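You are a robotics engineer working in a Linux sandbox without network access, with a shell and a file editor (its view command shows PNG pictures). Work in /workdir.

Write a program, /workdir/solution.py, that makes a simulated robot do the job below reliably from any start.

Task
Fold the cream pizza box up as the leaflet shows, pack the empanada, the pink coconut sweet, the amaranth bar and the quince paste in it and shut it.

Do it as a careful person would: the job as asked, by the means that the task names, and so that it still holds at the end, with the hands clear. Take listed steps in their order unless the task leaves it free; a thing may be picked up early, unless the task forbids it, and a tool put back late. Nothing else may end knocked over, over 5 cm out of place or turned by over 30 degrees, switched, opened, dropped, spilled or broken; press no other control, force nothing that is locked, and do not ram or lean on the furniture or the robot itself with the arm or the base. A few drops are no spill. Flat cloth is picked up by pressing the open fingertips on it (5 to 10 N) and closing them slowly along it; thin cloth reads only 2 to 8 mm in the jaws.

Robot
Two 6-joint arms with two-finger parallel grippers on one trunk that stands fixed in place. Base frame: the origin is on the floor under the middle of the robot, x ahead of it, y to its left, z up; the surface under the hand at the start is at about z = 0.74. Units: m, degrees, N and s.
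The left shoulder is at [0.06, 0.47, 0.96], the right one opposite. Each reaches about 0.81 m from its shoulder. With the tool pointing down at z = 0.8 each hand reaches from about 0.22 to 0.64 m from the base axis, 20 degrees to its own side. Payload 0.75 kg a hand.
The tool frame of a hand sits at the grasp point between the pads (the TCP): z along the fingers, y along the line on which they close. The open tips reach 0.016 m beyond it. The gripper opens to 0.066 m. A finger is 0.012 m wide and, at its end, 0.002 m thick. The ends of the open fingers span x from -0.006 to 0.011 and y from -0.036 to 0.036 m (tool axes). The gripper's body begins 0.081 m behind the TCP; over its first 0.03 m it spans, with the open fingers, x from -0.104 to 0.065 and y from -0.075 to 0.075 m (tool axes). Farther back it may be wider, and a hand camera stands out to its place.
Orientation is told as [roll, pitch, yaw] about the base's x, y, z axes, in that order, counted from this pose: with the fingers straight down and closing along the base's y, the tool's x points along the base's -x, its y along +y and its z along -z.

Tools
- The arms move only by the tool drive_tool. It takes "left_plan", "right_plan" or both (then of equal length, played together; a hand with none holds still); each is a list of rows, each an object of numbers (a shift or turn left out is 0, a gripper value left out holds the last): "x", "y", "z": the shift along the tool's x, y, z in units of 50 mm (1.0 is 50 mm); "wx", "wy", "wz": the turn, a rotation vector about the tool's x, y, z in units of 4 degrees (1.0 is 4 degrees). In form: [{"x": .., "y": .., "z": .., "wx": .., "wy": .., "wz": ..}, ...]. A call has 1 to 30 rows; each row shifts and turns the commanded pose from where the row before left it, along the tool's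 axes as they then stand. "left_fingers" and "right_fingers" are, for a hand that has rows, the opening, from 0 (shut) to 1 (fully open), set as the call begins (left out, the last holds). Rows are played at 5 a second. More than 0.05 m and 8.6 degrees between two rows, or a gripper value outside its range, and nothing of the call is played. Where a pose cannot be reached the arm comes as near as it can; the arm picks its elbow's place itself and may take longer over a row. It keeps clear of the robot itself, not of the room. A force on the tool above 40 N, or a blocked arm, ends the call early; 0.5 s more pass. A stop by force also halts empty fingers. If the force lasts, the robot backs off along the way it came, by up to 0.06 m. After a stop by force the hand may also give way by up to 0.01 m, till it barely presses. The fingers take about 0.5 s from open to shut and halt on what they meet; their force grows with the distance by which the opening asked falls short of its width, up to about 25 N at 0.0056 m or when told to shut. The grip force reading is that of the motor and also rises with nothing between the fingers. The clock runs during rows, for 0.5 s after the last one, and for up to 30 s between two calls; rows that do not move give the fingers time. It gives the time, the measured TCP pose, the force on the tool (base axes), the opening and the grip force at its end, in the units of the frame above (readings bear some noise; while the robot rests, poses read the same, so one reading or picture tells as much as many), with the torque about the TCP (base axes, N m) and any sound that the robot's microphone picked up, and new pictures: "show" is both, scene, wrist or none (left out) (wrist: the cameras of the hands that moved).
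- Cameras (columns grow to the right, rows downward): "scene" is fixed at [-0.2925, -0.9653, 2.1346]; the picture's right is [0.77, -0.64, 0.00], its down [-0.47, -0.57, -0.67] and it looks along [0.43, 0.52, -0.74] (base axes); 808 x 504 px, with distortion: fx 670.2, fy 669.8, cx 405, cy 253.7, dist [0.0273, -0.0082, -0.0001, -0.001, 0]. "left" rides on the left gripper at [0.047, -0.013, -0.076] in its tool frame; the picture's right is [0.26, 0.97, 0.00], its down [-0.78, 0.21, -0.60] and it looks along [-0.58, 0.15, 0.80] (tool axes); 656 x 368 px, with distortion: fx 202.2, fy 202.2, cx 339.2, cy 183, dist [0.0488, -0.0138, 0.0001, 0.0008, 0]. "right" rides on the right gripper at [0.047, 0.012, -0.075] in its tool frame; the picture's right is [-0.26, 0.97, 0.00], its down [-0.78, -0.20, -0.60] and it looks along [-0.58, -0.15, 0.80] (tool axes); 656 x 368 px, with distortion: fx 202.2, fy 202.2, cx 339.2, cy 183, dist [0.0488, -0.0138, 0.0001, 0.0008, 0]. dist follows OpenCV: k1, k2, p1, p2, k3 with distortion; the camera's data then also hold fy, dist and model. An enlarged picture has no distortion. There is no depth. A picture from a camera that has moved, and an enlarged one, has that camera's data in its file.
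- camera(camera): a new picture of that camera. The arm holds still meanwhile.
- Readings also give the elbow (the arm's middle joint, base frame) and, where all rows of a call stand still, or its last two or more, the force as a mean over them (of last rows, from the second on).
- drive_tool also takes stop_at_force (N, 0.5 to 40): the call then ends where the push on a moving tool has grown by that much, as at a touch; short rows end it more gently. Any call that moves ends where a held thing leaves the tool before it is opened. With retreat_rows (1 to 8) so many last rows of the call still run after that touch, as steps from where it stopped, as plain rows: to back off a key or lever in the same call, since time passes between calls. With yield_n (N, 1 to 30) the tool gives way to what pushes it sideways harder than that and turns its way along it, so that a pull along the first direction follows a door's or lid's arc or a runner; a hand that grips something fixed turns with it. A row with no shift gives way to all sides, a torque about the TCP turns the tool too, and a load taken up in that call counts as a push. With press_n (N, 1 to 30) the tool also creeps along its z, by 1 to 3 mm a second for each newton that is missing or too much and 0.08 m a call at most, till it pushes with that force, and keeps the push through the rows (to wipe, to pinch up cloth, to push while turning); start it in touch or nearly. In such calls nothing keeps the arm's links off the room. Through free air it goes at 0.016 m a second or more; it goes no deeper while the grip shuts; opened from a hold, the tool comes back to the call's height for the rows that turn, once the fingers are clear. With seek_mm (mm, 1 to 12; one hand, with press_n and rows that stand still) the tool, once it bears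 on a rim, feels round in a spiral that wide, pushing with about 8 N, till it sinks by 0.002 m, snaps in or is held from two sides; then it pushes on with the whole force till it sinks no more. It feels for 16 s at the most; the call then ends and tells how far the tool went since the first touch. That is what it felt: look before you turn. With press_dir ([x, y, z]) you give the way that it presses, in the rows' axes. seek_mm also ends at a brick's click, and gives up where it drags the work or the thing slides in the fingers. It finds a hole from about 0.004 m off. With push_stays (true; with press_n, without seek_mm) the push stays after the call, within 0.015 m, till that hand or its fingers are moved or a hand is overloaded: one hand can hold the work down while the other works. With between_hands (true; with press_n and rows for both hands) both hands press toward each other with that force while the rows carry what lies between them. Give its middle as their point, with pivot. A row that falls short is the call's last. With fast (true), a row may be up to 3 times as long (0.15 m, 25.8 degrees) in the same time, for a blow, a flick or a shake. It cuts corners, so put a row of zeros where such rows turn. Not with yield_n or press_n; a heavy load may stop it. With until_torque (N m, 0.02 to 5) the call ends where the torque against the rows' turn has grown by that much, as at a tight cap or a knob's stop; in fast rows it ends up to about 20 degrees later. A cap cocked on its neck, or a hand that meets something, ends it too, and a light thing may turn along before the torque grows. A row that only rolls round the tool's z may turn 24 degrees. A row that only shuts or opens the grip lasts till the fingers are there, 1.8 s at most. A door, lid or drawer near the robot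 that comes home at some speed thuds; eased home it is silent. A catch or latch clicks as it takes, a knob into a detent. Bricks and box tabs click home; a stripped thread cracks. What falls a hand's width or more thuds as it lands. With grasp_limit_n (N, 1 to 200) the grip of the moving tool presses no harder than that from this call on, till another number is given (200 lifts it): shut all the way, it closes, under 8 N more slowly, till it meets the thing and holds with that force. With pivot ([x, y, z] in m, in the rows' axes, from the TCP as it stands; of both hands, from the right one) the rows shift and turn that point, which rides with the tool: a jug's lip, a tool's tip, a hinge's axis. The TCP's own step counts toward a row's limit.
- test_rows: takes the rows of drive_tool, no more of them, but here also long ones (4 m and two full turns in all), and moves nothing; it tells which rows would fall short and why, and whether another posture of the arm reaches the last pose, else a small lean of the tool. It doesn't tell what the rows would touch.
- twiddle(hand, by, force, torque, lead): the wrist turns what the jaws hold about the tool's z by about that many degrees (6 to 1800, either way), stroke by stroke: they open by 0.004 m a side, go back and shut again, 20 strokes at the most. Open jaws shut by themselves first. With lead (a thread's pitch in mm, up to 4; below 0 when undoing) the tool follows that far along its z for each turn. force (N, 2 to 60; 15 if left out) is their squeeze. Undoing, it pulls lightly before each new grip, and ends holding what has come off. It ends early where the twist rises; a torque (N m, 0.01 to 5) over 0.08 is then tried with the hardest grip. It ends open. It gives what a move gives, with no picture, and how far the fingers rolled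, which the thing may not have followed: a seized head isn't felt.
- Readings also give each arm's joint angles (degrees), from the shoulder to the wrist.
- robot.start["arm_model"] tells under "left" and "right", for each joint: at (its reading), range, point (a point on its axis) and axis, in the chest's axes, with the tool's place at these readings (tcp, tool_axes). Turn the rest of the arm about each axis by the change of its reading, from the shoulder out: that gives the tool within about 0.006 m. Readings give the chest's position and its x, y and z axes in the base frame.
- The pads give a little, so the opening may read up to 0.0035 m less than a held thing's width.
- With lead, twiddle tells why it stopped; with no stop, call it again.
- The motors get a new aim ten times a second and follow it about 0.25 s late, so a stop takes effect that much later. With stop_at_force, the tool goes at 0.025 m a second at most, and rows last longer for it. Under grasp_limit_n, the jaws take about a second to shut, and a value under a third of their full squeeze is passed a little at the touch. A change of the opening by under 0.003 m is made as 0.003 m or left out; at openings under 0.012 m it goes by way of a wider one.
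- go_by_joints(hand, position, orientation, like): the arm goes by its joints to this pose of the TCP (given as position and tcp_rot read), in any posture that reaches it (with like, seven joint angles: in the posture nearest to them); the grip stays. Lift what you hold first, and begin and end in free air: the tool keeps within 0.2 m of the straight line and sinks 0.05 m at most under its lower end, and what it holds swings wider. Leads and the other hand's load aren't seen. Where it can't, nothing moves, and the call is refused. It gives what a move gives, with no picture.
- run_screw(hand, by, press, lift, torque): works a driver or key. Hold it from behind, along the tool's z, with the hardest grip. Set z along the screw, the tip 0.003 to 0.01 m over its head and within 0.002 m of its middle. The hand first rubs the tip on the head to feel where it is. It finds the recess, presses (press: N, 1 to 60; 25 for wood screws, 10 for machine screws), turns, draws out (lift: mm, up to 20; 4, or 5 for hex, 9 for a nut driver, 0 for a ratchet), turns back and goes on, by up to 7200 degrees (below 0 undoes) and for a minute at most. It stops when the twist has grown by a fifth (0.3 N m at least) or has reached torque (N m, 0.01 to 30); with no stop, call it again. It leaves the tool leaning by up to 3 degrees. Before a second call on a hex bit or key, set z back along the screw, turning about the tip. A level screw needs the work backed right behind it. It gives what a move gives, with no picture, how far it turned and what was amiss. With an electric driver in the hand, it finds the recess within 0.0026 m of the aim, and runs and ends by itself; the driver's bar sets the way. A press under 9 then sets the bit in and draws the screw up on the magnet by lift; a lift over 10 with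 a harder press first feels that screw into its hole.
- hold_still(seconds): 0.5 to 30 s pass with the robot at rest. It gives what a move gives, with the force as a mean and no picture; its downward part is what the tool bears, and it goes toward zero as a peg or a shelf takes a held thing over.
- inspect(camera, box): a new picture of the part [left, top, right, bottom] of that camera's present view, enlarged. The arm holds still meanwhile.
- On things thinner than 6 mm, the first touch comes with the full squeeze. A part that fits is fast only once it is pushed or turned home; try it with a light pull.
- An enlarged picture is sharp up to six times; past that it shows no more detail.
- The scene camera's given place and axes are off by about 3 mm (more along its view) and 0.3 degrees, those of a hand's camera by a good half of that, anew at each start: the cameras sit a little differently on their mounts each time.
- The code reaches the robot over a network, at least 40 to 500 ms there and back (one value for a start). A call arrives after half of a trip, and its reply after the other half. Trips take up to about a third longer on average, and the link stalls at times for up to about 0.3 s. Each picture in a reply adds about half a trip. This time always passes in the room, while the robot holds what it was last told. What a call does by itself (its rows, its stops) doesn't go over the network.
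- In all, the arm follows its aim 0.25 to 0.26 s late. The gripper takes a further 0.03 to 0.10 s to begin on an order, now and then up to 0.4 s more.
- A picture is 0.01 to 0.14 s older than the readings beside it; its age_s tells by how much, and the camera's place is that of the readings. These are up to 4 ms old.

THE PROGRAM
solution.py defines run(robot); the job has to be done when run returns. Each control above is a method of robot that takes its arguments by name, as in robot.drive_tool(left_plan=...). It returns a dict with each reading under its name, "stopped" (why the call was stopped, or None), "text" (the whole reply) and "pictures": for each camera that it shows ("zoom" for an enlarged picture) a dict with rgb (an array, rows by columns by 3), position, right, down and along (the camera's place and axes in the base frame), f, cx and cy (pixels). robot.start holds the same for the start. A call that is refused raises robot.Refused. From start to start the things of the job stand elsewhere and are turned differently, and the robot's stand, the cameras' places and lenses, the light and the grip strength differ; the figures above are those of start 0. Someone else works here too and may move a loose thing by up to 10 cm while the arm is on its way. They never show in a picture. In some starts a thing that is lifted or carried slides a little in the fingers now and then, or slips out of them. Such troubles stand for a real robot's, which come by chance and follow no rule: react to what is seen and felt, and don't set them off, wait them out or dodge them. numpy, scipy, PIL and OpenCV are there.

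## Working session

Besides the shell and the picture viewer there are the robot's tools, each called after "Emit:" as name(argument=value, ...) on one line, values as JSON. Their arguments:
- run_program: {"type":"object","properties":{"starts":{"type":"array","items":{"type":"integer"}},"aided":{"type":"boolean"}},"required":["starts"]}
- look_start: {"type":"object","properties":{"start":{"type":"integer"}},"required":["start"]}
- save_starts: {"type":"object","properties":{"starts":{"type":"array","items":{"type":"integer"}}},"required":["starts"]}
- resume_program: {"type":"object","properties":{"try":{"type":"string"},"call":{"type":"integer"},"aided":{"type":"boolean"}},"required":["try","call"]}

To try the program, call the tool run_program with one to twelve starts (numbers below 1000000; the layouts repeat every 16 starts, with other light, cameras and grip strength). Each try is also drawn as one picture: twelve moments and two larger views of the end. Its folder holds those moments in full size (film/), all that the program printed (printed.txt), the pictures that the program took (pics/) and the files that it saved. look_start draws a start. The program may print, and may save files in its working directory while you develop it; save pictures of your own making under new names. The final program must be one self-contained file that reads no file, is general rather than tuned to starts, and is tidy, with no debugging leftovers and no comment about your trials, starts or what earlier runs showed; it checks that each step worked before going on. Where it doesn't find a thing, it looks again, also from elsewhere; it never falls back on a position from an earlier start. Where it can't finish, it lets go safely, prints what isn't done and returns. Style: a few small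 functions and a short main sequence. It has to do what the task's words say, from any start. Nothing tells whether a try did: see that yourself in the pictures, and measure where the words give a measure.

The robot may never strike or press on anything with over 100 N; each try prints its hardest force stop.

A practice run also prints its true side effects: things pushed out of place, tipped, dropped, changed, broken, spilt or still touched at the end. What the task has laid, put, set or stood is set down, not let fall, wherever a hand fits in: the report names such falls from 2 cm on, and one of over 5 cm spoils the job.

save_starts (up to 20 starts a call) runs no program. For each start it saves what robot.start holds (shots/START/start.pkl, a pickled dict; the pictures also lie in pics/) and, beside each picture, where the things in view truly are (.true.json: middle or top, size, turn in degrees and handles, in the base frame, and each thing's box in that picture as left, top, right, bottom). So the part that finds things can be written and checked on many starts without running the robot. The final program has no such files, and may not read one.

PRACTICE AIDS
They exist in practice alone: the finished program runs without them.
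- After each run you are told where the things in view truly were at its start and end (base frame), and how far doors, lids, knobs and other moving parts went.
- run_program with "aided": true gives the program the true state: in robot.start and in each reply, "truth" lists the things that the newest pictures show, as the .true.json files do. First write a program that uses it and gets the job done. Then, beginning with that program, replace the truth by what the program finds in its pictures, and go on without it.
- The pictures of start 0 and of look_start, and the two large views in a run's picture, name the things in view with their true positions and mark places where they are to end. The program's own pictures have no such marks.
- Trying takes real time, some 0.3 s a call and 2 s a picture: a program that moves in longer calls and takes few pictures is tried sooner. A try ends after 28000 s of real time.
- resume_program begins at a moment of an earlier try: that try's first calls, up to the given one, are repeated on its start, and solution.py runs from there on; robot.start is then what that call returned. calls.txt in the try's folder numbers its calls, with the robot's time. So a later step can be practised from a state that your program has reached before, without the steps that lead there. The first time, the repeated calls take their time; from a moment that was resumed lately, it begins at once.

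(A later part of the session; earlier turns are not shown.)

```bash
cd /workdir && cat src/3_view.py src/4_box.py src/5_look.py
```

```text
# ---------------------------------------------------------------- pictures

WOOD = np.array([1.0, 0.77, 0.585])


def white_balance(views):
    """Gains that give the wooden table its standard colour, from pictures of it with the blank on it."""
    ground, colours = np.stack(np.meshgrid(np.arange(290, 590, 4.0), np.arange(-140, 400, 4.0), [TABLE]), -1)[:, :, 0], []
    for view in views:
        pixels = view.project(ground)
        colour, ahead = view.sample(view.raw, pixels), apply(inv(view.T), ground)[..., 2] > 25
        colours.append(colour[ahead & (view.sample(view.clear, pixels) > 0.99) & (colour.max(-1) < 245) & (colour[..., 0] > 50)])
    colours = np.vstack(colours)
    require(len(colours) > 1000, 'the table is not seen')
    colours /= colours[:, :1]
    blue, split = colours[:, 2], np.median(colours[:, 2])
    for _ in range(8):
        split = (np.median(blue[blue < split]) + np.median(blue[blue >= split])) / 2
    return WOOD / np.median(colours[blue < split], axis=0)


class View:
    """A picture, with its camera's corrected pose and a measure of how much each pixel looks like card."""

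    def __init__(self, picture, gains, correction=np.eye(4), mount=np.eye(4)):
        axes = Rotation.from_matrix(np.array([picture[k] for k in ('right', 'down', 'along')]).T).as_matrix()
        self.read = pose(1000 * np.array(picture['position']), axes)
        self.T = correction @ self.read @ mount
        self.focal = np.array([picture['f'], picture.get('fy', picture['f'])])
        self.centre = np.array([picture['cx'], picture['cy']])
        self.distortion = picture.get('dist', np.zeros(5))
        self.raw = cv2.GaussianBlur(picture['rgb'].astype(np.float32), (0, 0), 0.6)
        self.balance(gains)

    def balance(self, gains):
        self.rgb = (self.raw * gains).astype(np.float32)
        red, blue = self.rgb[..., 0], self.rgb[..., 2]
        self.card = blue - 0.5 * red
        self.light = cv2.GaussianBlur(red, (0, 0), 4) + 20
        robot = (red < np.where(blue > 0.72 * red, 0.42, 0.3) * np.percentile(red, 95)).astype(np.uint8)
        robot = cv2.morphologyEx(robot, cv2.MORPH_OPEN, np.ones((5, 5)))
        self.clear = 1 - cv2.dilate(robot, np.ones((7, 7))).astype(np.float32)

    def project(self, points):
        local = apply(inv(self.T), points)
        x, y = np.moveaxis(local[..., :2] / np.maximum(local[..., 2:], 1), -1, 0)
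        k1, k2, p1, p2 = self.distortion[:4]
        r = np.minimum(x * x + y * y, 4.5)
        scale = 1 + k1 * r + k2 * r * r
        x, y = x * scale + 2 * p1 * x * y + p2 * (r + 2 * x * x), y * scale + 2 * p2 * x * y + p1 * (r + 2 * y * y)
        return np.stack([x, y], -1) * self.focal + self.centre

    @staticmethod
    def sample(image, pixels):
        flat = np.clip(pixels, -9, 9999).reshape(-1, pixels.shape[-2], 2).astype(np.float32)
        values = cv2.remap(image, flat, None, cv2.INTER_LINEAR) if len(flat) else np.zeros(0)
        return values.reshape(pixels.shape[:-1] + image.shape[2:])


# ---------------------------------------------------------------- the box

def mirrored(half):
    return half + [(-u, v) for u, v in reversed(half)]


def list_panels():
    """Each panel of the flat blank: its parent, a point on its crease, its outward bearing and its outline."""
    panels = {
        'floor': (None, (0, 0), 0, mirrored([(81.5, -86.5), (81.5, 86.7)])),
        'front wall': ('floor', (0, -86.5), -90, mirrored([(82.6, -135.6), (82.6, -86.5)])),
        'wall top': ('front wall', (0, -135.6), -90, mirrored([(78.7, -142.4), (78.7, -135.6)])),
        'inner wall': ('wall top', (0, -142.4), -90, mirrored(
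            [(28, -190.8), (28, -193.8), (61, -193.8), (61, -190.8), (75.5, -190.8), (78.7, -142.4)])),
        'back wall': ('floor', (0, 86.7), 90, mirrored([(81.5, 86.7), (81.5, 135.6)])),
        'lid': ('back wall', (0, 135.6), 90, mirrored([(77.3, 135.6), (77.3, 299)])),
        'flap': ('lid', (0, 299), 90, mirrored([(72.3, 299), (60.9, 339.2)])),
    }
    for name, s in (('left', -1), ('right', 1)):
        out, side = 90 - 90 * s, f'{name} side'
        placed = lambda outline: [(s * u, v) for u, v in outline[::s]]
        panels[side] = ('floor', (s * 81.5, 0), out, placed([(81.5, -83.2), (130.7, -83.2), (130.7, 83.2), (81.5, 83.2)]))
        panels[f'{name} front ear'] = (side, (s * 106, -83.2), -90, placed(
            [(84.5, -83.2), (84.5, -144.2), (118.6, -144.2), (128.7, -123.5), (128.7, -83.2)]))
        panels[f'{name} back ear'] = (side, (s * 106, 83.2), 90, placed(
            [(84.5, 83.2), (128.7, 83.2), (128.7, 119), (118.6, 138.6), (84.5, 138.6)]))
        panels[f'{name} wing'] = ('lid', (s * 77.3, 217), out, placed(
            [(77.3, 140.2), (88, 143.8), (98, 152.2), (109, 168), (118, 186), (118, 275), (77.3, 291.5)]))
    return panels


PANELS = list_panels()
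NAMES = list(PANELS)
PARENTS = [NAMES.index(parent) if parent else -1 for parent, *_ in PANELS.values()]
CREASES = [(np.r_[point, 1.5], np.cross(np.r_[cs(out), 0], Z)) for _, point, out, _ in PANELS.values()]


def draw_blank():
    blank = np.full((1400, 1400), -1, np.int16)
    for i, (*_, outline) in enumerate(PANELS.values()):
        cv2.fillPoly(blank, [np.round(2 * np.array(outline) + 700).astype(np.int32)], i)
    return blank


BLANK = draw_blank()


def panel_at(points):
    """Which panel holds these points of the flat blank; -1 for none."""
    cells = np.clip(np.round(2 * points[..., :2] + 700), 0, 1399).astype(int)
    return BLANK[cells[..., 1], cells[..., 0]]


def list_edges():
    """Short pieces of the outlines: panel, middle, half the piece, outward normal, and the crease it lies on or 0."""
    edges = []
    for i, (*_, outline) in enumerate(PANELS.values()):
        corners = np.c_[outline, np.full(len(outline), 1.5)]
        for a, b in zip(corners, np.roll(corners, -1, axis=0)):
            count, out = round(np.linalg.norm(b - a) / 11), np.cross(unit(b - a), Z)
            for k in range(count):
                middle = a + (b - a) * (k + 0.5) / count
                j = panel_at(middle + 1.2 * out)
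                crease = max(i, j) if j >= 0 and PARENTS[max(i, j)] == min(i, j) else 0
                edges.append((i, middle, (b - a) / count / 2, out, crease))
    return [np.array(column) for column in zip(*edges)]


EDGES = list_edges()


OFFSETS = np.arange(-40, 40.1, 0.5)
Fit = namedtuple('Fit', 'score found spread support')


class Box:
    """What is believed about the box: its pose, each crease's angle, the doubt about that angle,
    its slack, by which it may change between two looks, which panels are being worked on and what it holds."""

    def __init__(self, T):
        self.T, self.angles, self.working, self.contents = T, np.zeros(len(NAMES)), [], set()
        self.doubts, self.slacks = np.full(len(NAMES), 0.3), np.zeros(len(NAMES))

    def __getitem__(self, name):
        return self.angles[NAMES.index(name)]

    def copy(self):
        return deepcopy(self)

    def adopt(self, other):
        self.T, self.angles, self.doubts = on_table(*other.T[:2, 3], heading(other.T)), other.angles, other.doubts

    def expect(self, name, angle=None, doubt=10, slack=2):
        i = NAMES.index(name)
        self.angles[i], self.doubts[i], self.slacks[i] = self.angles[i] if angle is None else angle, doubt, slack

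    def frames(self):
        """For each panel, the pose that takes its points from the flat blank to where they are."""
        frames = [self.T]
        for parent, crease, angle in zip(PARENTS[1:], CREASES[1:], self.angles[1:]):
            frames.append(frames[parent] @ about(*crease, angle))
        return np.array(frames)

    def depths(self, eye, rays):
        """How far each ray from the eye goes till it meets each panel."""
        depths = []
        for i, frame in enumerate(self.frames()):
            start, along = apply(inv(frame), eye), rays @ frame[:3, :3]
            depth = (1.5 - start[2]) / np.where(np.abs(along[:, 2]) < 1e-6, 1e-6, along[:, 2])
            depths.append(np.where((depth > 0) & (panel_at(start + depth[:, None] * along) == i), depth, np.inf))
        return np.array(depths).T

    def outline(self, eye):
        """The pieces of edge seen from the eye: panel, middle, half the piece, outward direction, and
        whether card gives way to something else there (1), the reverse (-1), or only the shade changes (0)."""
        panel, middle, half, out, crease = EDGES
        frames = self.frames()[panel]
        half, out = (np.einsum('nij,nj->ni', frames[:, :3, :3], v) for v in (half, out))
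        middle = np.einsum('nij,nj->ni', frames[:, :3, :3], middle) + frames[:, :3, 3]
        ray = unit(middle - eye)
        slant = -(ray * frames[:, :3, 2]).sum(1)
        facing = np.sign(slant)[:, None] * frames[:, :3, 2]
        cut = (crease == 0) & ((ray * out).sum(1) < -0.25)
        across = unit(np.cross(half, ray))
        across *= np.sign((across * (out - cut[:, None] * facing)).sum(1))[:, None]
        inset = np.where((crease > 0) & (slant > 0), 1.5 * np.tan(np.radians(self.angles[crease].clip(0, 110)) / 2), 0)
        near = middle + 1.5 * facing - inset[:, None] * out
        others = np.arange(len(NAMES)) != panel[:, None]
        front = np.where(others, self.depths(eye, unit(near - eye)), np.inf).min(1)
        seen = front > np.linalg.norm(near - eye, axis=1) - 1
        backed = np.isfinite(np.where(others, self.depths(eye, unit(middle + 3.5 * across - eye)), np.inf).min(1))
        faces = seen & (cut | (np.abs(slant) > 0.15)) & ((crease == 0) | (self.angles[crease] > 35))
        rims = seen & cut & backed & (self.angles[panel] > 10)
        kind = np.where(cut | ~backed, 1, 0)
        return [np.concatenate([a[faces], b[rims]]) for a, b in zip(
            (panel, near, half, across, kind), (panel, middle - 1.5 * facing, half, across, -kind))]

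    def motions(self, panel, points):
        """How points on the panels move per mm or degree of the pose and of each crease."""
        frames, motions = self.frames(), np.zeros((len(panel), 6 + len(NAMES), 3))
        motions[:, :3] = self.T[:3, :3].T
        motions[:, 3:6] = np.radians(np.cross(self.T[:3, :3].T, (points - self.T[:3, 3])[:, None]))
        while panel.any():
            for i in set(panel) - {0}:
                pivot, axis = apply(frames[i], CREASES[i][0]), frames[i][:3, :3] @ CREASES[i][1]
                motions[panel == i, 6 + i] = np.radians(np.cross(axis, points[panel == i] - pivot))
            panel = np.take(PARENTS, panel).clip(0)
        return motions

    def evidence(self, view):
        """For each piece of edge in view: the log odds of its lying at each offset across itself, how the
        offset changes with the pose and the angles, its panel and its kind."""
        pieces = self.outline(view.T[:3, 3])
        pixel = view.project(pieces[1])
        along = view.project(pieces[1] + pieces[2]) - pixel
        keep = (np.abs(pixel / view.rgb.shape[1::-1] - 0.5) < 0.53).all(1) & (np.linalg.norm(along, axis=1) > 1.2)
        keep &= apply(inv(view.T), pieces[1])[:, 2] > 25
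        panel, middle, _, across, kind, pixel, along = (a[keep] for a in (*pieces, pixel, along))
        normal = unit(along[:, ::-1] * [1, -1])
        normal *= np.sign(((view.project(middle + across) - pixel) * normal).sum(1))[:, None]
        spots = (pixel[:, None, None] + np.linspace(-0.8, 0.8, 5)[:, None, None] * along[:, None, None]
                 + OFFSETS[:, None] * normal[:, None, None])
        reach = 1.1 * normal[:, None, None]
        step = (view.sample(view.card, spots - reach) - view.sample(view.card, spots + reach)).mean(1)
        step /= view.sample(view.light, spots).mean(1) + 1
        step = np.where(kind[:, None] == 0, 0.6 * np.abs(step), kind[:, None] * step)
        odds = np.log(0.4 + (np.maximum(step, 0) / 0.045) ** 2) * np.where(kind == 0, 0.4, 1)[:, None]
        odds *= view.sample(view.clear, spots).min(1) > 0.99
        moved = view.project(middle[:, None] + 0.1 * self.motions(panel, middle)) - pixel[:, None]
        return odds, (moved * normal[:, None]).sum(2) / 0.1, panel, kind

    def track(self, views, play, blurs=(1, 0.4, 0.1)):
        """Fit the pose, which may be off by play (three shifts, three turns), and the angles to pictures."""
        doubts, change = np.r_[play, self.doubts], np.zeros(6 + len(NAMES))
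        for blur in blurs:
            odds, slopes, panel, kind = (np.concatenate(a) for a in zip(*[self.evidence(view) for view in views]))
            if len(odds) < 8:
                return Fit(-99, 0, np.diag(np.square(play)), np.zeros(len(NAMES)))
            step = scan(odds, slopes, -change, doubts, blur)
            step, weights, information = polish(odds, slopes, -change, doubts, blur, step)
            self.T, self.angles, change = self.T @ twist(step), self.angles + step[6:], change + step
        spread, at = np.linalg.inv(information), odds[np.arange(len(odds)), cell(slopes @ step)]
        self.doubts = np.sqrt(np.diag(spread))[6:]
        counted = (at != 0) & (kind != 0)
        hits, pieces = (np.bincount(panel[counted], w[counted], len(NAMES)) for w in (weights > 0.25, np.ones(len(at))))
        score = rate(odds, slopes, step[None], np.ones(len(odds)))[0] - surprise(change, doubts)
        return Fit(score, hits.sum() / (pieces.sum() + 4), spread[:6, :6], hits / (pieces + 2))

    def searched(self, view, reach, turns):
        """A copy, moved to where its silhouette best fits the card seen on the table."""
        def grid(half):
            steps = np.arange(-half, half + 1, 4.0)
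            return np.stack([*np.meshgrid(steps, steps), np.zeros((len(steps),) * 2)], -1)

        eye, size = view.T[:3, 3], 400
        ground = grid(size) + self.T[:3, 3]
        shape = np.isfinite(self.depths(eye, unit(ground.reshape(-1, 3) - eye))).any(1).reshape(ground.shape[:2])
        around = cv2.dilate(shape.astype(np.uint8), np.ones((13, 13))) - shape
        template = (shape / shape.sum() - around / around.sum()).astype(np.float32)
        like_card = np.clip((view.card / view.light - 0.17) / 0.08, -1, 1) * view.clear
        ground = grid(size + reach) + self.T[:3, 3]
        table = view.sample(like_card, view.project(ground)) * (apply(inv(view.T), ground)[..., 2] > 25)
        fits = []
        for yaw in range(-turns, turns + 1, 3):
            turned = cv2.warpAffine(template, cv2.getRotationMatrix2D((size / 4, size / 4), -yaw, 1), template.shape)
            _, best, _, cell = cv2.minMaxLoc(cv2.matchTemplate(table, turned, cv2.TM_CCORR))
            fits.append((best, yaw, *(self.T[:2, 3] + 4 * np.array(cell) - reach)))
        _, yaw, x, y = max(fits)
        moved = self.copy()
        moved.T = on_table(x, y, heading(self.T) + yaw)
        return moved


def cell(offsets):
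    return np.clip(np.round((offsets - OFFSETS[0]) * 2), 0, len(OFFSETS) - 1).astype(int)


def surprise(change, doubts):
    return 3 * np.log1p((change / doubts) ** 2 / 5).sum(-1)


def rate(odds, slopes, trials, widths):
    """How well trial changes of state lay the edges where the picture has them, each edge blurred by a width."""
    rows, levels = np.arange(len(odds)), 0.9 * 1.5 ** np.arange(7)
    blurred = np.array([cv2.GaussianBlur(np.exp(odds), (0, 1), 2 * level) for level in levels])
    table = np.log(blurred[np.abs(np.log(widths[:, None] / levels)).argmin(1), rows]).clip(None, 2.2)
    table[:, [0, -1]] = 0
    return 0.5 * table[rows, cell(trials @ slopes.T)].sum(1)


def scan(odds, slopes, prior, doubts, blur):
    """Try out places on the table, then each crease's angle in turn, allowing for what is not settled yet."""
    change, loose = np.zeros(len(doubts)), doubts * blur
    creases = [[i] for i in range(6, len(doubts)) if np.abs(slopes[:, i] * doubts[i]).max() > 1]
    for group in [[0, 1, 5]] + creases:
        grid = np.stack(np.meshgrid(*[np.linspace(-3, 3, 91 if len(group) == 1 else 21)] * len(group)), -1)
        trials = np.tile(change, (grid.size // len(group), 1))
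        trials[:, group] += grid.reshape(-1, len(group)) * doubts[group] * max(blur, 0.4)
        loose[group] *= 0.12
        widths = np.sqrt(((slopes * loose) ** 2).sum(1) + 0.8)
        change = trials[(rate(odds, slopes, trials, widths) - surprise(trials - prior, doubts)).argmax()]
    return change


def polish(odds, slopes, prior, doubts, blur, change):
    """Settle all of the state together on the nearest edges. Also gives each edge's weight and the information."""
    tilt = np.linalg.norm((slopes * doubts * blur)[:, 2:5], axis=1)
    for share in (1, 0.7, 0.5, 0.3, 0.2, 0.1, 0, 0):
        width, miss = (1 + share * (1.5 + tilt))[:, None], OFFSETS - (slopes @ change)[:, None]
        belief = (np.exp(odds) - 1.2).clip(0, 400) * np.exp(-0.5 * (miss / width) ** 2) / (5 * width)
        belief /= belief.sum(1, keepdims=True) + 1.5
        information = slopes.T @ (slopes * belief.sum(1)[:, None]) / 2 + np.diag(doubts ** -2.0)
        pull = slopes.T @ (belief * miss).sum(1) / 2 + (prior - change) / doubts ** 2
        change = change + np.linalg.solve(information, pull)
    return change, belief.sum(1), information


# ---------------------------------------------------------------- looking

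# Postures for calibration, as arguments of post(): spread so that every joint's error shows.
STANCES = {
    'left': [(390, 20, 140, 135, 35, 90), (370, 180, 140, 45, 40, 60), (400, 190, 110, 45, 40, 30),
             (300, 320, 80, 90, 40, 30), (370, 120, 110, -135, 35, 30), (370, 230, 80, 135, 15, -30),
             (410, 250, 80, 0, 35, -60), (420, 290, 140, 90, 40, -90), (300, 140, 80, -90, 40, -90)],
    'right': [(360, 90, 140, -90, 40, -90), (360, -40, 80, -45, 40, 0), (390, -200, 110, -90, 40, 30),
              (340, -20, 80, 135, 15, 30), (420, 10, 110, -135, 35, 60), (430, 70, 80, -90, 40, 60),
              (360, 0, 140, -45, 40, 60), (300, -60, 80, 0, 25, 90), (430, -60, 80, 180, 35, 90)]}


def post(T, u, v, z, toward, lean, look=None):
    """Tool pose with the middle between the tips at (u, v, z) of T, the wrist leaning toward one bearing
    and the camera looking toward another, by default the same."""
    R = turn(Z, toward) @ turn(Y, lean) @ turn(Z, 0 if look is None else look - toward) @ DOWN
    return T @ pose(np.array([u, v, z + 6 * np.sin(np.radians(lean))]) - R @ TIP, R)


def park(arm):
    """Move a hand out of the other's way, with its camera on the working place."""
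    arm.travel(post(on_table(320, 20 + 270 * arm.side), 0, 0, 240, 100 * arm.side, 30, -70 * arm.side), grip=66)


def sight(arm, q, view, blank):
    """Fit the blank closely to a picture. If it is plainly seen, give the joints, the camera in the tool's frame,
    and the blank in the camera's frame with its spread."""
    fit = blank.track([view], [3, 3, 3, 1, 1, 1])
    if fit.found > 0.6 and np.trace(fit.spread[:3, :3]) < 8:
        return q, inv(arm.fk(q)) @ view.read, inv(view.T) @ blank.T, fit.spread
    return None


def adjust(arm, box, place, play, sights):
    """Fit the arm's joint offsets, its base, its camera's seat and the blank, which is within play of a place,
    to the sights; tell how many of them agree."""
    require(len(sights) >= 4, f'the {arm.hand} camera does not make out the blank')
    shoulder = pose(arm.pivots[1])
    doubts = np.r_[[3] * 6, 5, 5, 5, 0.35, 0.35, 0.35, 1.5, 1.5, 1.5, 0.2, 0.2, 0.2, play, play, play / 4]
    floor = np.diag([0.25, 0.25, 0.25, 0.07, 0.07, 0.07]) ** 2

    def misfit(x):
        arm.offsets, arm.base, arm.mount = x[:6], shoulder @ twist(x[6:12]) @ inv(shoulder), twist(x[12:18])
        box.T = place @ pose([x[18], x[19], 0], turn(Z, x[20]))
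        errors = [np.linalg.solve(np.linalg.cholesky(spread + floor),
                                  untwist(inv(arm.true(q) @ camera @ arm.mount @ blank) @ box.T))
                  for q, camera, blank, spread in sights]
        return np.concatenate(errors + [x / doubts])

    x = np.zeros(len(doubts))
    for loss in ('soft_l1', 'cauchy'):
        x = least_squares(misfit, x, x_scale=doubts, loss=loss).x
    errors = np.sqrt((misfit(x)[:-len(doubts)].reshape(-1, 6) ** 2).mean(1))
    return (errors < 2).sum()


def calibrate(arm, box, play, least=6):
    """Calibrate an arm and its camera on the flat blank, whose place is known to within play."""
    arm.offsets, arm.base, arm.mount, arm.calibrated, shots, sights = np.zeros(6), np.eye(4), np.eye(4), False, [], []
    for stance in STANCES[arm.hand]:
        arm.travel(post(on_table(0, 0), *stance), 100, grip=66)
        shots.append((arm.q, arm.view()))
    arm.gains = white_balance([view for _, view in shots])
    for q, view in shots:
        view.balance(arm.gains)
        anywhere = play > 5 and not sights
        blank = box.searched(view, *((240, 180) if anywhere else (60, 12)))
        blank.track([view], [8, 8, 8, 3, 3, 3])
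        sights += filter(None, [sight(arm, q, view, blank)])
        if anywhere and sights:
            box.adopt(blank)
    place = box.T
    adjust(arm, box, place, play, sights)
    for q, view in shots:
        view.T = arm.true(q) @ inv(arm.fk(q)) @ view.read @ arm.mount
    sights = list(filter(None, [sight(arm, q, view, box.copy()) for q, view in shots]))
    require(adjust(arm, box, place, play, sights) >= least, f'the pictures of the {arm.hand} camera do not agree')
    arm.calibrated = True


def perceive(arm, box):
    """The share of the box's edges that both hand cameras find, and the state of the box that fits them best."""
    def fitted(start, shift, blurs=(1, 0.4, 0.1), cost=0):
        seen = start.copy()
        fit = seen.track(views, [shift, shift, 0.8, 0.2, 0.2, shift / 3], blurs)
        return fit.score - cost, fit, seen

    views, prior = [each.view() for each in (arm, arm.other) if each.calibrated], box.copy()
    prior.doubts = np.minimum(np.hypot(box.doubts, box.slacks), np.maximum(box.doubts, 5.5))
    best = lambda results: max(results, key=lambda result: result[0])
    score, fit, seen = best([fitted(prior, 2.5), fitted(prior, 8, cost=2)])
    if fit.found < 0.5:
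        moved = [prior.searched(view, 120, 36) for view in views]
        score, fit, seen = best([(score, fit, seen)] + [fitted(start, 8, cost=12) for start in moved])
    for i in [i for i in map(NAMES.index, box.working) if box.doubts[i] >= 6 and fit.support[i] < 0.35]:
        results, start = [(score, fit, seen)], seen.copy()
        start.doubts = prior.doubts.copy()
        for start.angles[i] in np.arange(0, min(box.angles[i] + 80, 170), 18):
            start.doubts[i] = 7
            results.append(fitted(start, 2, (1, 0.2), cost=4))
        score, fit, seen = best(results)
    return fit.found, seen


def look(arm, box):
    """Bring the belief about the box up to date; tell whether it was found."""
    found, seen = perceive(arm, box)
    if found > 0.35:
        box.adopt(seen)
    return found > 0.35


def find(arm, box):
    """Look for the box from high up, from several places."""
    for name in box.working:
        box.expect(name, doubt=12)
    for x, y, toward, lean, looking in ((350, 120, 120, 15, -20), (330, 200, 90, 25, -60), (300, 50, 160, 20, 30)):
        arm.travel(post(on_table(x, 20 + y * arm.side), 0, 0, 240, toward * arm.side, lean, looking * arm.side), 240, grip=66)
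        if look(arm, box):
            return
    raise Mishap('the box cannot be found')


def approach(arm, box, goal, height=110, **options):
    """Go to goal() from above, having seen from there that the box is still in its place."""
    for _ in range(3):
        T = goal()
        arm.travel(up(T, max(TABLE + height - T[2, 3], 0)), height, **options)
        if not look(arm, box):
            inspect(arm, box, height + 40)
        if gap(T, goal())[0] < 15:
            return arm.move(goal())
    raise Mishap('the box does not keep its place')


def inspect(arm, box, height=110):
    """Rise and see what has come of the work; rise further if the box is not made out."""
    for rise in (max(TABLE + height - arm.goal[2, 3], 0), 50):
        arm.move(up(arm.goal, rise))
        if look(arm, box):
            return
    raise Mishap('the box is not where it was')


def confirm(arm, box):
    """Look from too near to measure well: keep the belief unless the box has plainly been moved."""
    found, seen = perceive(arm, box)
    if (gap(box.T, seen.T) < (11, 4)).all():
        return found > 0.15
    if found > 0.35:
        box.adopt(seen)
    return found > 0.35
```

```bash
cd /workdir && cat src/dev.py src/x_slip.py b.sh ed.py; ls runs | tail -30; df -h /workdir | tail -1; diff tmp/src_075b/6_fold.py src/6_fold.py
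```

```text
# ================================================================ development hooks
import os, pickle, sys, time
np.set_printoptions(precision=1, suppress=True, linewidth=250)
LOG = open('log.txt', 'a')
def log(*a): print(*a, file=LOG, flush=True)
SH = dict(zip(NAMES, '- FW WT IW BW LID LF SL FL BL WL SR FR BR WR'.split()))
D = dict(truth={}, fresh=set(), G=None, n=0, time=0, T=None, said=np.zeros(len(NAMES)))
RESCUE, RESCUE_FOOD, STOP, MISHAPS = False, False, None, 2
def tname(n): return 'cream pizza box ' + {'flap': 'lid flap', 'left wing': 'left lid wing', 'right wing': 'right lid wing'}.get(n, n)
def where(skip=('look', 'perceive', 'confirm', 'approach', 'inspect', 'bend', '<lambda>', 'run', 'call', 'play', 'move', 'travel', 'send', 'dump', 'note', 'wait')):
    f, out = sys._getframe(1), []
    while f:
        c = f.f_code.co_name
        if f.f_code.co_filename == where.__code__.co_filename and c not in skip and not c.startswith('dev_'):
            k = f.f_locals.get('name', f.f_locals.get('wall', '')) if len(out) == 0 else ''
            out.append(c + (':' + SH.get(k, k)[:4] if isinstance(k, str) and k else ''))
        f = f.f_back
    return out[0] if out else ''
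class Spy:
    def __init__(s, robot): s.robot, s.start, s.Refused = robot, robot.start, robot.Refused; s.note(robot.start)
    def note(s, r):
        D['time'] = r.get('time', D['time']); D['reply'] = r
        T = {t['name']: t for t in r.get('truth', [])}
        D['truth'].update(T); D['fresh'] |= set(T)
        if 'cream pizza box' in T:
            b = T['cream pizza box']; yaw = np.radians(b['yaw'])
            A, B = [(0, 0)], [b['centre'][:2]]
            for n, p in {'left side': (-81.5, 0), 'right side': (81.5, 0), 'front wall': (0, -86.5), 'back wall': (0, 86.7)}.items():
                if tname(n) in T: A.append(p); B.append(T[tname(n)]['pivot'][:2])
            A, B = np.array(A), 1000 * np.array(B); a, c = A - A.mean(0), B - B.mean(0)
            if len(A) > 2: yaw = np.clip(np.arctan2((a[:, 0] * c[:, 1] - a[:, 1] * c[:, 0]).sum(), (a * c).sum()), yaw - .0087, yaw + .0087)
            R = turn(Z, np.degrees(yaw)); D['T'] = pose(np.r_[B.mean(0) - R[:2, :2] @ A.mean(0), TABLE], R)
        if r.get('stopped'): log('  STOP', where(), r['stopped'][:70])
        for l in r.get('text', '').split('\n'):
            if 'heard' in l or 'short' in l: log('  TEXT', D['time'], l[:160])
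    def __getattr__(s, n):
        def dev_call(**k):
            try: r = getattr(s.robot, n)(**k)
            except s.Refused as e: log('  REFUSED', where(), str(e)[:200]); raise
            s.note(r); return r
        return dev_call
def true_angles(): return np.array([D['truth'].get(tname(n), {}).get('now', 0.) for n in NAMES])
def said(every=False):
    A = true_angles(); s = ' '.join('%s%d' % (SH[n], round(a)) for n, a, o in zip(NAMES, A, D['said']) if abs(a - o) > 2.5 or every and abs(a) > 2)
    D['said'] = np.where(np.abs(A - D['said']) > 2.5, A, D['said']); return s
TRACE = open('trace.txt', 'a')
call0 = Arm.call
def dev_traced(arm, control, **k):
    out = call0(arm, control, **k); r = D['reply']; f = sys._getframe(1)
    while f.f_code.co_name in ('call', 'play', 'move', 'travel', 'send', 'wait', 'dev_traced'): f = f.f_back
    s = '%6.1f %s:%d %s%s' % (r['time'], where(), f.f_lineno, arm.hand[0], {'drive_tool': len(k.get(arm.hand + '_plan', [])), 'go_by_joints': 'J'}.get(control, 'W'))
    if D['T'] is not None and D['G'] is not None:
        B = inv(D['G'] @ D['T']); I = lambda v: ','.join('%.0f' % x for x in v); P = lambda v: '%.0f,%.0f,%.1f' % tuple(v)
        A = true_angles(); old = D.get('traced', 0 * A); D['traced'] = np.where(np.abs(A - old) > 1, A, old); b = np.r_[D['T'][:2, 3], heading(D['T'])]
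        s += ' +[%s] -[%s] w%.1f g%.0f F[%s]' % (P(apply(B, arm.tip(1))), P(apply(B, arm.tip(-1))), arm.width, r[arm.hand + '_grasp_force'], I(r[arm.hand + '_ft_force']))
        s += ' |F|%.0f/%.0f ' % tuple(np.linalg.norm(r[a.hand + '_ft_force']) for a in (arm, arm.other))
        s += ' '.join('%s%d' % (SH[n], round(a)) for n, a, o in zip(NAMES, A, old) if abs(a - o) > 1)
        if np.abs((b - D.get('box', 0 * b)) / [1.5, 1.5, 1]).max() > 1: s += ' box' + I(b); D['box'] = b
    print(s, out[:40], file=TRACE, flush=True); return out
Arm.call = dev_traced
view0 = Arm.view
def dev_view(arm):
    p = arm.robot.camera(camera=arm.hand)['pictures'][arm.hand]; C = arm.T @ inv(arm.fk(arm.q))
    v = View(p, arm.gains, C, arm.mount); D.setdefault('views', []).append(((p, arm.gains, C, arm.mount), arm.hand, arm.q, arm.width)); return v
Arm.view = dev_view
def dump(kind, **k):
    os.makedirs('data', exist_ok=True); D['n'] += 1
    pickle.dump(dict(k, views=D['views'], true=D['T'], G=D['G'], A=true_angles(), fresh=np.array([tname(n) in D['fresh'] for n in NAMES]), truth=D['truth'], tag=where()), open('data/%03d_%s.pkl' % (D['n'], kind), 'wb'))
perceive0 = perceive
def dev_look(arm, real):
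    D['views'], D['fresh'] = [], set(); prior = real.copy()
    found, box = perceive0(arm, real); ok = found > 0.35
    dump('look', prior=prior.__dict__, args=((), {}))
    if D['T'] is None: log(D['n'], where(), '%.2f' % found); return found, box
    T, A = D['G'] @ D['T'], true_angles(); fresh = np.array([tname(n) in D['fresh'] for n in NAMES])
    e, da = untwist(inv(T) @ box.T)[[0, 1, 5]], (box.angles - A) * fresh
    bad = not ok or np.abs(e / [3, 3, 1.7]).max() > 1 or np.abs(da).max() > 6
    moved = untwist(inv(prior.T) @ T)[[0, 1, 5]]; s = said()
    if bad or s or np.abs(moved / [5, 5, 2.5]).max() > 1:
        log(D['n'], where(), s, *(['moved %s' % moved.round().astype(int)] if np.abs(moved / [5, 5, 2.5]).max() > 1 else []),
            *(['| OFF' if ok else '| LOST %.2f' % found, e.round().astype(int), *['%s%+d' % (SH[n], d) for n, d in zip(NAMES, da) if abs(d) > 6]] if bad else []))
    return found, box
perceive = dev_look
locate0 = locate
def true_food(food):
    t = D['truth'].get(food.name)
    return None if t is None else D['G'] @ pose([1000 * t['centre'][0], 1000 * t['centre'][1], 1000 * t['foot_top_z'][0]], turn(Z, t['yaw']))
def dev_locate(view, food, near, reach):
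    D['views'] = D['views'][-1:]; score, _ = spot(view, food, near, reach); T = locate0(view, food, near, reach); R = true_food(food)
    dump('food', food=food.name, near=near, reach=reach)
    if R is None: log(D['n'], where(), food.name[:4], '%.2f' % score, None if T is None else T[:3, 3].round()); return T
    e = None if T is None else untwist(inv(R) @ T)[[0, 1, 2, 5]]
    if e is not None: e[3] = (e[3] + 90) % 180 - 90 if food.symmetry > 1 else 0
    if (e is None) != (where() == 'packed' and np.abs(apply(inv(D['G'] @ D['T']), R[:3, 3])).max() > 80) or e is not None and np.abs(e / [4, 4, 4, 6]).max() > 1 or where() == 'packed' and score > .2: log(D['n'], where(), food.name[:4], '%.2f' % score, None if e is None else e.round().astype(int), apply(inv(D['G'] @ D['T']), R[:3, 3]).round().astype(int), round(heading(R)))
    return R if RESCUE_FOOD and food.name in D['fresh'] and (e is None or np.abs(e / [5, 8, 4, 8]).max() > 1) else T
locate = dev_locate
take0, put0 = take, put
def dev_take(arm, *a): T = take0(arm, *a); log('  BLOCKED' if T is None else '  width %.1f z %.1f' % (arm.width, apply(T, TIP)[2] - TABLE)); return T
take = dev_take
calibrate0 = calibrate
def dev_calibrate(arm, box, play, *a):
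    D['views'] = []; before = box.T
    try: calibrate0(arm, box, play, *a)
    finally:
        dump('cal', before=before, play=play, start={k: v for k, v in arm.robot.start.items() if k != 'truth'})
        if D['T'] is not None and play > 5: D['G'] = box.T @ inv(D['T'])
        log('cal', arm.hand, arm.offsets, untwist(arm.mount), *([untwist(inv(D['T']) @ box.T)[[0, 1, 5]]] if D['T'] is not None else []))
calibrate = dev_calibrate
def zoom(robot, box, half=130):
    c = D['scene']; v = apply(box.T, [0, 0, 20]) / 1000 - c['position']; z = v @ c['along']
    u, w, h = c['cx'] + c['f'] * (v @ c['right']) / z, c['cy'] + c['f'] * (v @ c['down']) / z, c['f'] * half / 1000 / z
    robot.inspect(camera='scene', box=[int(max(0, u - h * 1.6)), int(max(0, w - h)), int(min(808, u + h * 1.6)), int(min(504, w + h))])
def mark(name, left, right, box):
    left.robot.camera(camera='scene'); r = left.robot.hold_still(seconds=0.5)
    log('MARK', name, r['time'], *([D['T'][:2, 3].round(), round(heading(D['T'])), said(True)] if D['T'] is not None else []), time.strftime('%M:%S'))
    state = dict(name=name, arms=[{k: v for k, v in a.__dict__.items() if k not in ('robot', 'other')} for a in (left, right)], box=box.__dict__, D={k: v for k, v in D.items() if k not in ('views', 'reply')})
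    pickle.dump(state, open('/workdir/tmp/marks/%.1f_%.4f.pkl' % (r['time'], r['left_position'][0]), 'wb'))
def resumed(robot):
    s = robot.start
    off = lambda f: abs(float(f.split('_')[0]) - s['time']) + 1000 * abs(float(f.split('_')[1][:-4]) - s['left_position'][0])
    f = min(os.listdir('/workdir/tmp/marks'), key=off); assert off(f) < 1.5, f
    m = pickle.load(open('/workdir/tmp/marks/' + f, 'rb')); D.update(m['D'])
    left, right, box = Arm.__new__(Arm), Arm.__new__(Arm), Box(np.eye(4)); box.__dict__.update(m['box'])
    for a, b, d in zip((left, right), (right, left), m['arms']): a.__dict__.update(dict(calibrated=True), **d, robot=robot, other=b)
    return left, right, box, m['name']
def run(robot):
    robot = Spy(robot); names = [s.__name__ for s, _ in STEPS]; first = 0
    if robot.start['time'] > 0:
        left, right, box, name = resumed(robot); first = names.index(name) + 1
    else:
        left, right = Arm(robot, 'left'), Arm(robot, 'right'); left.other, right.other = right, left
        box = Box(on_table(430, 100)); D['scene'] = {k: v for k, v in robot.start['pictures']['scene'].items() if k != 'rgb'}
    def dev_step(step):
        def dev_wrapped(*a):
            try: step(*a)
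            except Mishap as e:
                import traceback
                zoom(robot, box); robot.camera(camera='scene')
                log('MISHAP', e, '<'.join('%s:%d' % (f.name, f.lineno) for f in traceback.extract_tb(e.__traceback__)[:0:-1] if f.name not in ('require', '<lambda>') and f.name[:4] != 'dev_'), said(True))
                D['mishaps'] = D.get('mishaps', 0) + 1
                if D['mishaps'] > MISHAPS: raise StopIteration
                raise
        dev_wrapped.__name__ = step.__name__
        if step.__name__ == 'calibrate_left': globals()['calibrate_left'] = dev_wrapped
        return dev_wrapped
    for step, _ in STEPS[first:]:
        try:
            if not attempt(dev_step(step), left, right, box): return log('FAILED', step.__name__)
        except StopIteration: return log('FAILED', step.__name__)
        mark(step.__name__, left, right, box)
        if step.__name__ == STOP: break
    else: withdraw(left, right); robot.camera(camera='scene'); log('END', said(True))
    zoom(robot, box)
mark0 = mark
def mark(name, left, right, box):
    mark0(name, left, right, box)
    if name == 'pack' and D['T'] is not None: log('FOODS', *['%s %s y%d t%d;' % (f.name[:4], apply(inv(D['G'] @ D['T']), true_food(f)[:3, 3]).round().astype(int), D['truth'][f.name]['yaw'], D['truth'][f.name]['tilt']) for f in FOODS])

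import random
put1, SLIPPED = put, set()
def put(arm, box, food):
    if food.name not in SLIPPED and holding(arm):
        SLIPPED.add(food.name)
        rng = random.Random(int(D['time']))
        k = D.setdefault('k0', rng.sample([1, 2, 2, 3], 4))[[f.name for f in FOODS].index(food.name)]
        at = lambda z, v=None: grasp(food, seat(box, food, z, v), heading(box.T) + 90)
        inside = food.top[:, 0].max() - 59
        if k == 1: path = [blend(arm.goal, at(39, -145), rng.uniform(0.6, 1))]
        if k == 2: path = [at(39, -145), at(67, -140), at(67, rng.uniform(-135, inside))]
        if k == 3: path = [at(39, -145), at(67, -140), at(67, inside), at(47, inside), blend(at(47, inside), at(47), rng.uniform(0, 0.5))]
        arm.move(path, step=18)
        s = apply(inv(box.T), apply(arm.T, TIP)).round()
        arm.move(arm.goal, grip=arm.width + 9, rest=3)
        arm.move(arm.goal, grip=0, limit=4, rest=5)
        arm.view(); arm.robot.camera(camera='scene'); t = D['truth'].get(food.name)
        log('INJECT', k, food.name[:4], s, 'FELL', apply(inv(D['G'] @ D['T']), true_food(food)[:3, 3]).round(), t['yaw'], t['tilt'], 'width %.0f' % arm.width)
        return
    return put1(arm, box, food)
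#!/bin/bash
# ./b.sh [dev [extra.py]] -> solution.py
cd /workdir/src; F="$(ls [1-8]_*.py)"; [ -n "$1" ] && F="$F dev.py $2"; cat $F > ../solution.py; python3 -m py_compile ../solution.py; date +%T
def sub(p,*pairs):
    p=p if p.endswith('.py') else p+'.py'
    s=open('/workdir/src/'+p).read()
    for a,b in zip(pairs[::2],pairs[1::2]):
        assert s.count(a)==1,(p,a,s.count(a)); s=s.replace(a,b)
    open('/workdir/src/'+p,'w').write(s)
def between(p,a,b,new):
    p=p if p.endswith('.py') else p+'.py'
    s=open('/workdir/src/'+p).read(); i=s.index(a); j=s.index(b,i) if b else len(s)
    open('/workdir/src/'+p,'w').write(s[:i]+new+s[j:])
075_start69
075_start70
075_start71
075_start72
075_start73
075_start74
075_start75
076_start72
077_start76
077_start77
077_start78
077_start79
077_start80
077_start81
077_start82
077_start83
077_start84
077_start85
078_start86
078_start87
078_start88
078_start89
078_start90
078_start91
078_start92
078_start93
078_start94
078_start95
078_start96
078_start98
/dev/vda        252G   24G   58G  29% /
116c116,117
<     dip, limit = ((0.3, 1.3, -0.5)[again % 3], 12) if start < 4 else (0, 10)
---
>     double = name == 'inner wall'
>     dip, limit = ((0.3, 1.3, -0.5)[again % 3], 12) if start < 4 else (0, 12 if double else 10)
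131c132
<     end, double = start, name == 'inner wall'
---
>     end = start
135d135
<     against_friction = double * crease(box, name)[:3, 0] / 6
141,142c141,142
<         arm.move(at(roll, opening - 2), rate=4, push=push + roll * against_friction, grip=opening - squeeze,
<                  rest=5 * (angle == start))
---
>         arm.move(at(roll, opening - 2), rate=4, push=push, grip=opening - squeeze, rest=5 * (angle == start))
>     caught, rest = arm.grip > 2, max(sprung_back(end), start)
144,145c144
<         arm.wait(2)
<     rest = max(sprung_back(end), start)
---
>         arm.move(arm.goal, push=0.8 * push, rest=8)
153c152
<     box.expect(name, max(rest - 10 * double, start), 7)
---
>     box.expect(name, max(rest - 10 * double, start) if caught else start, 7)
277a277,278
>     for lean, opening in ((39, 59), (36, 52)):
>         arm.move(at((5, 36), lean, opening=opening), step=4, grip=opening - 1)
318c319
<     top = pose(1.5 * box.T[:3, 1]) @ up(arm.T, TABLE + 53 - apply(arm.T, TIP)[2])
---
>     top = pose(2.3 * box.T[:3, 1]) @ up(arm.T, TABLE + 53 - apply(arm.T, TIP)[2])
324c325
<     for force in (14, 21, 24, 12):
---
>     for force in (14, 21, 26, 12):
```

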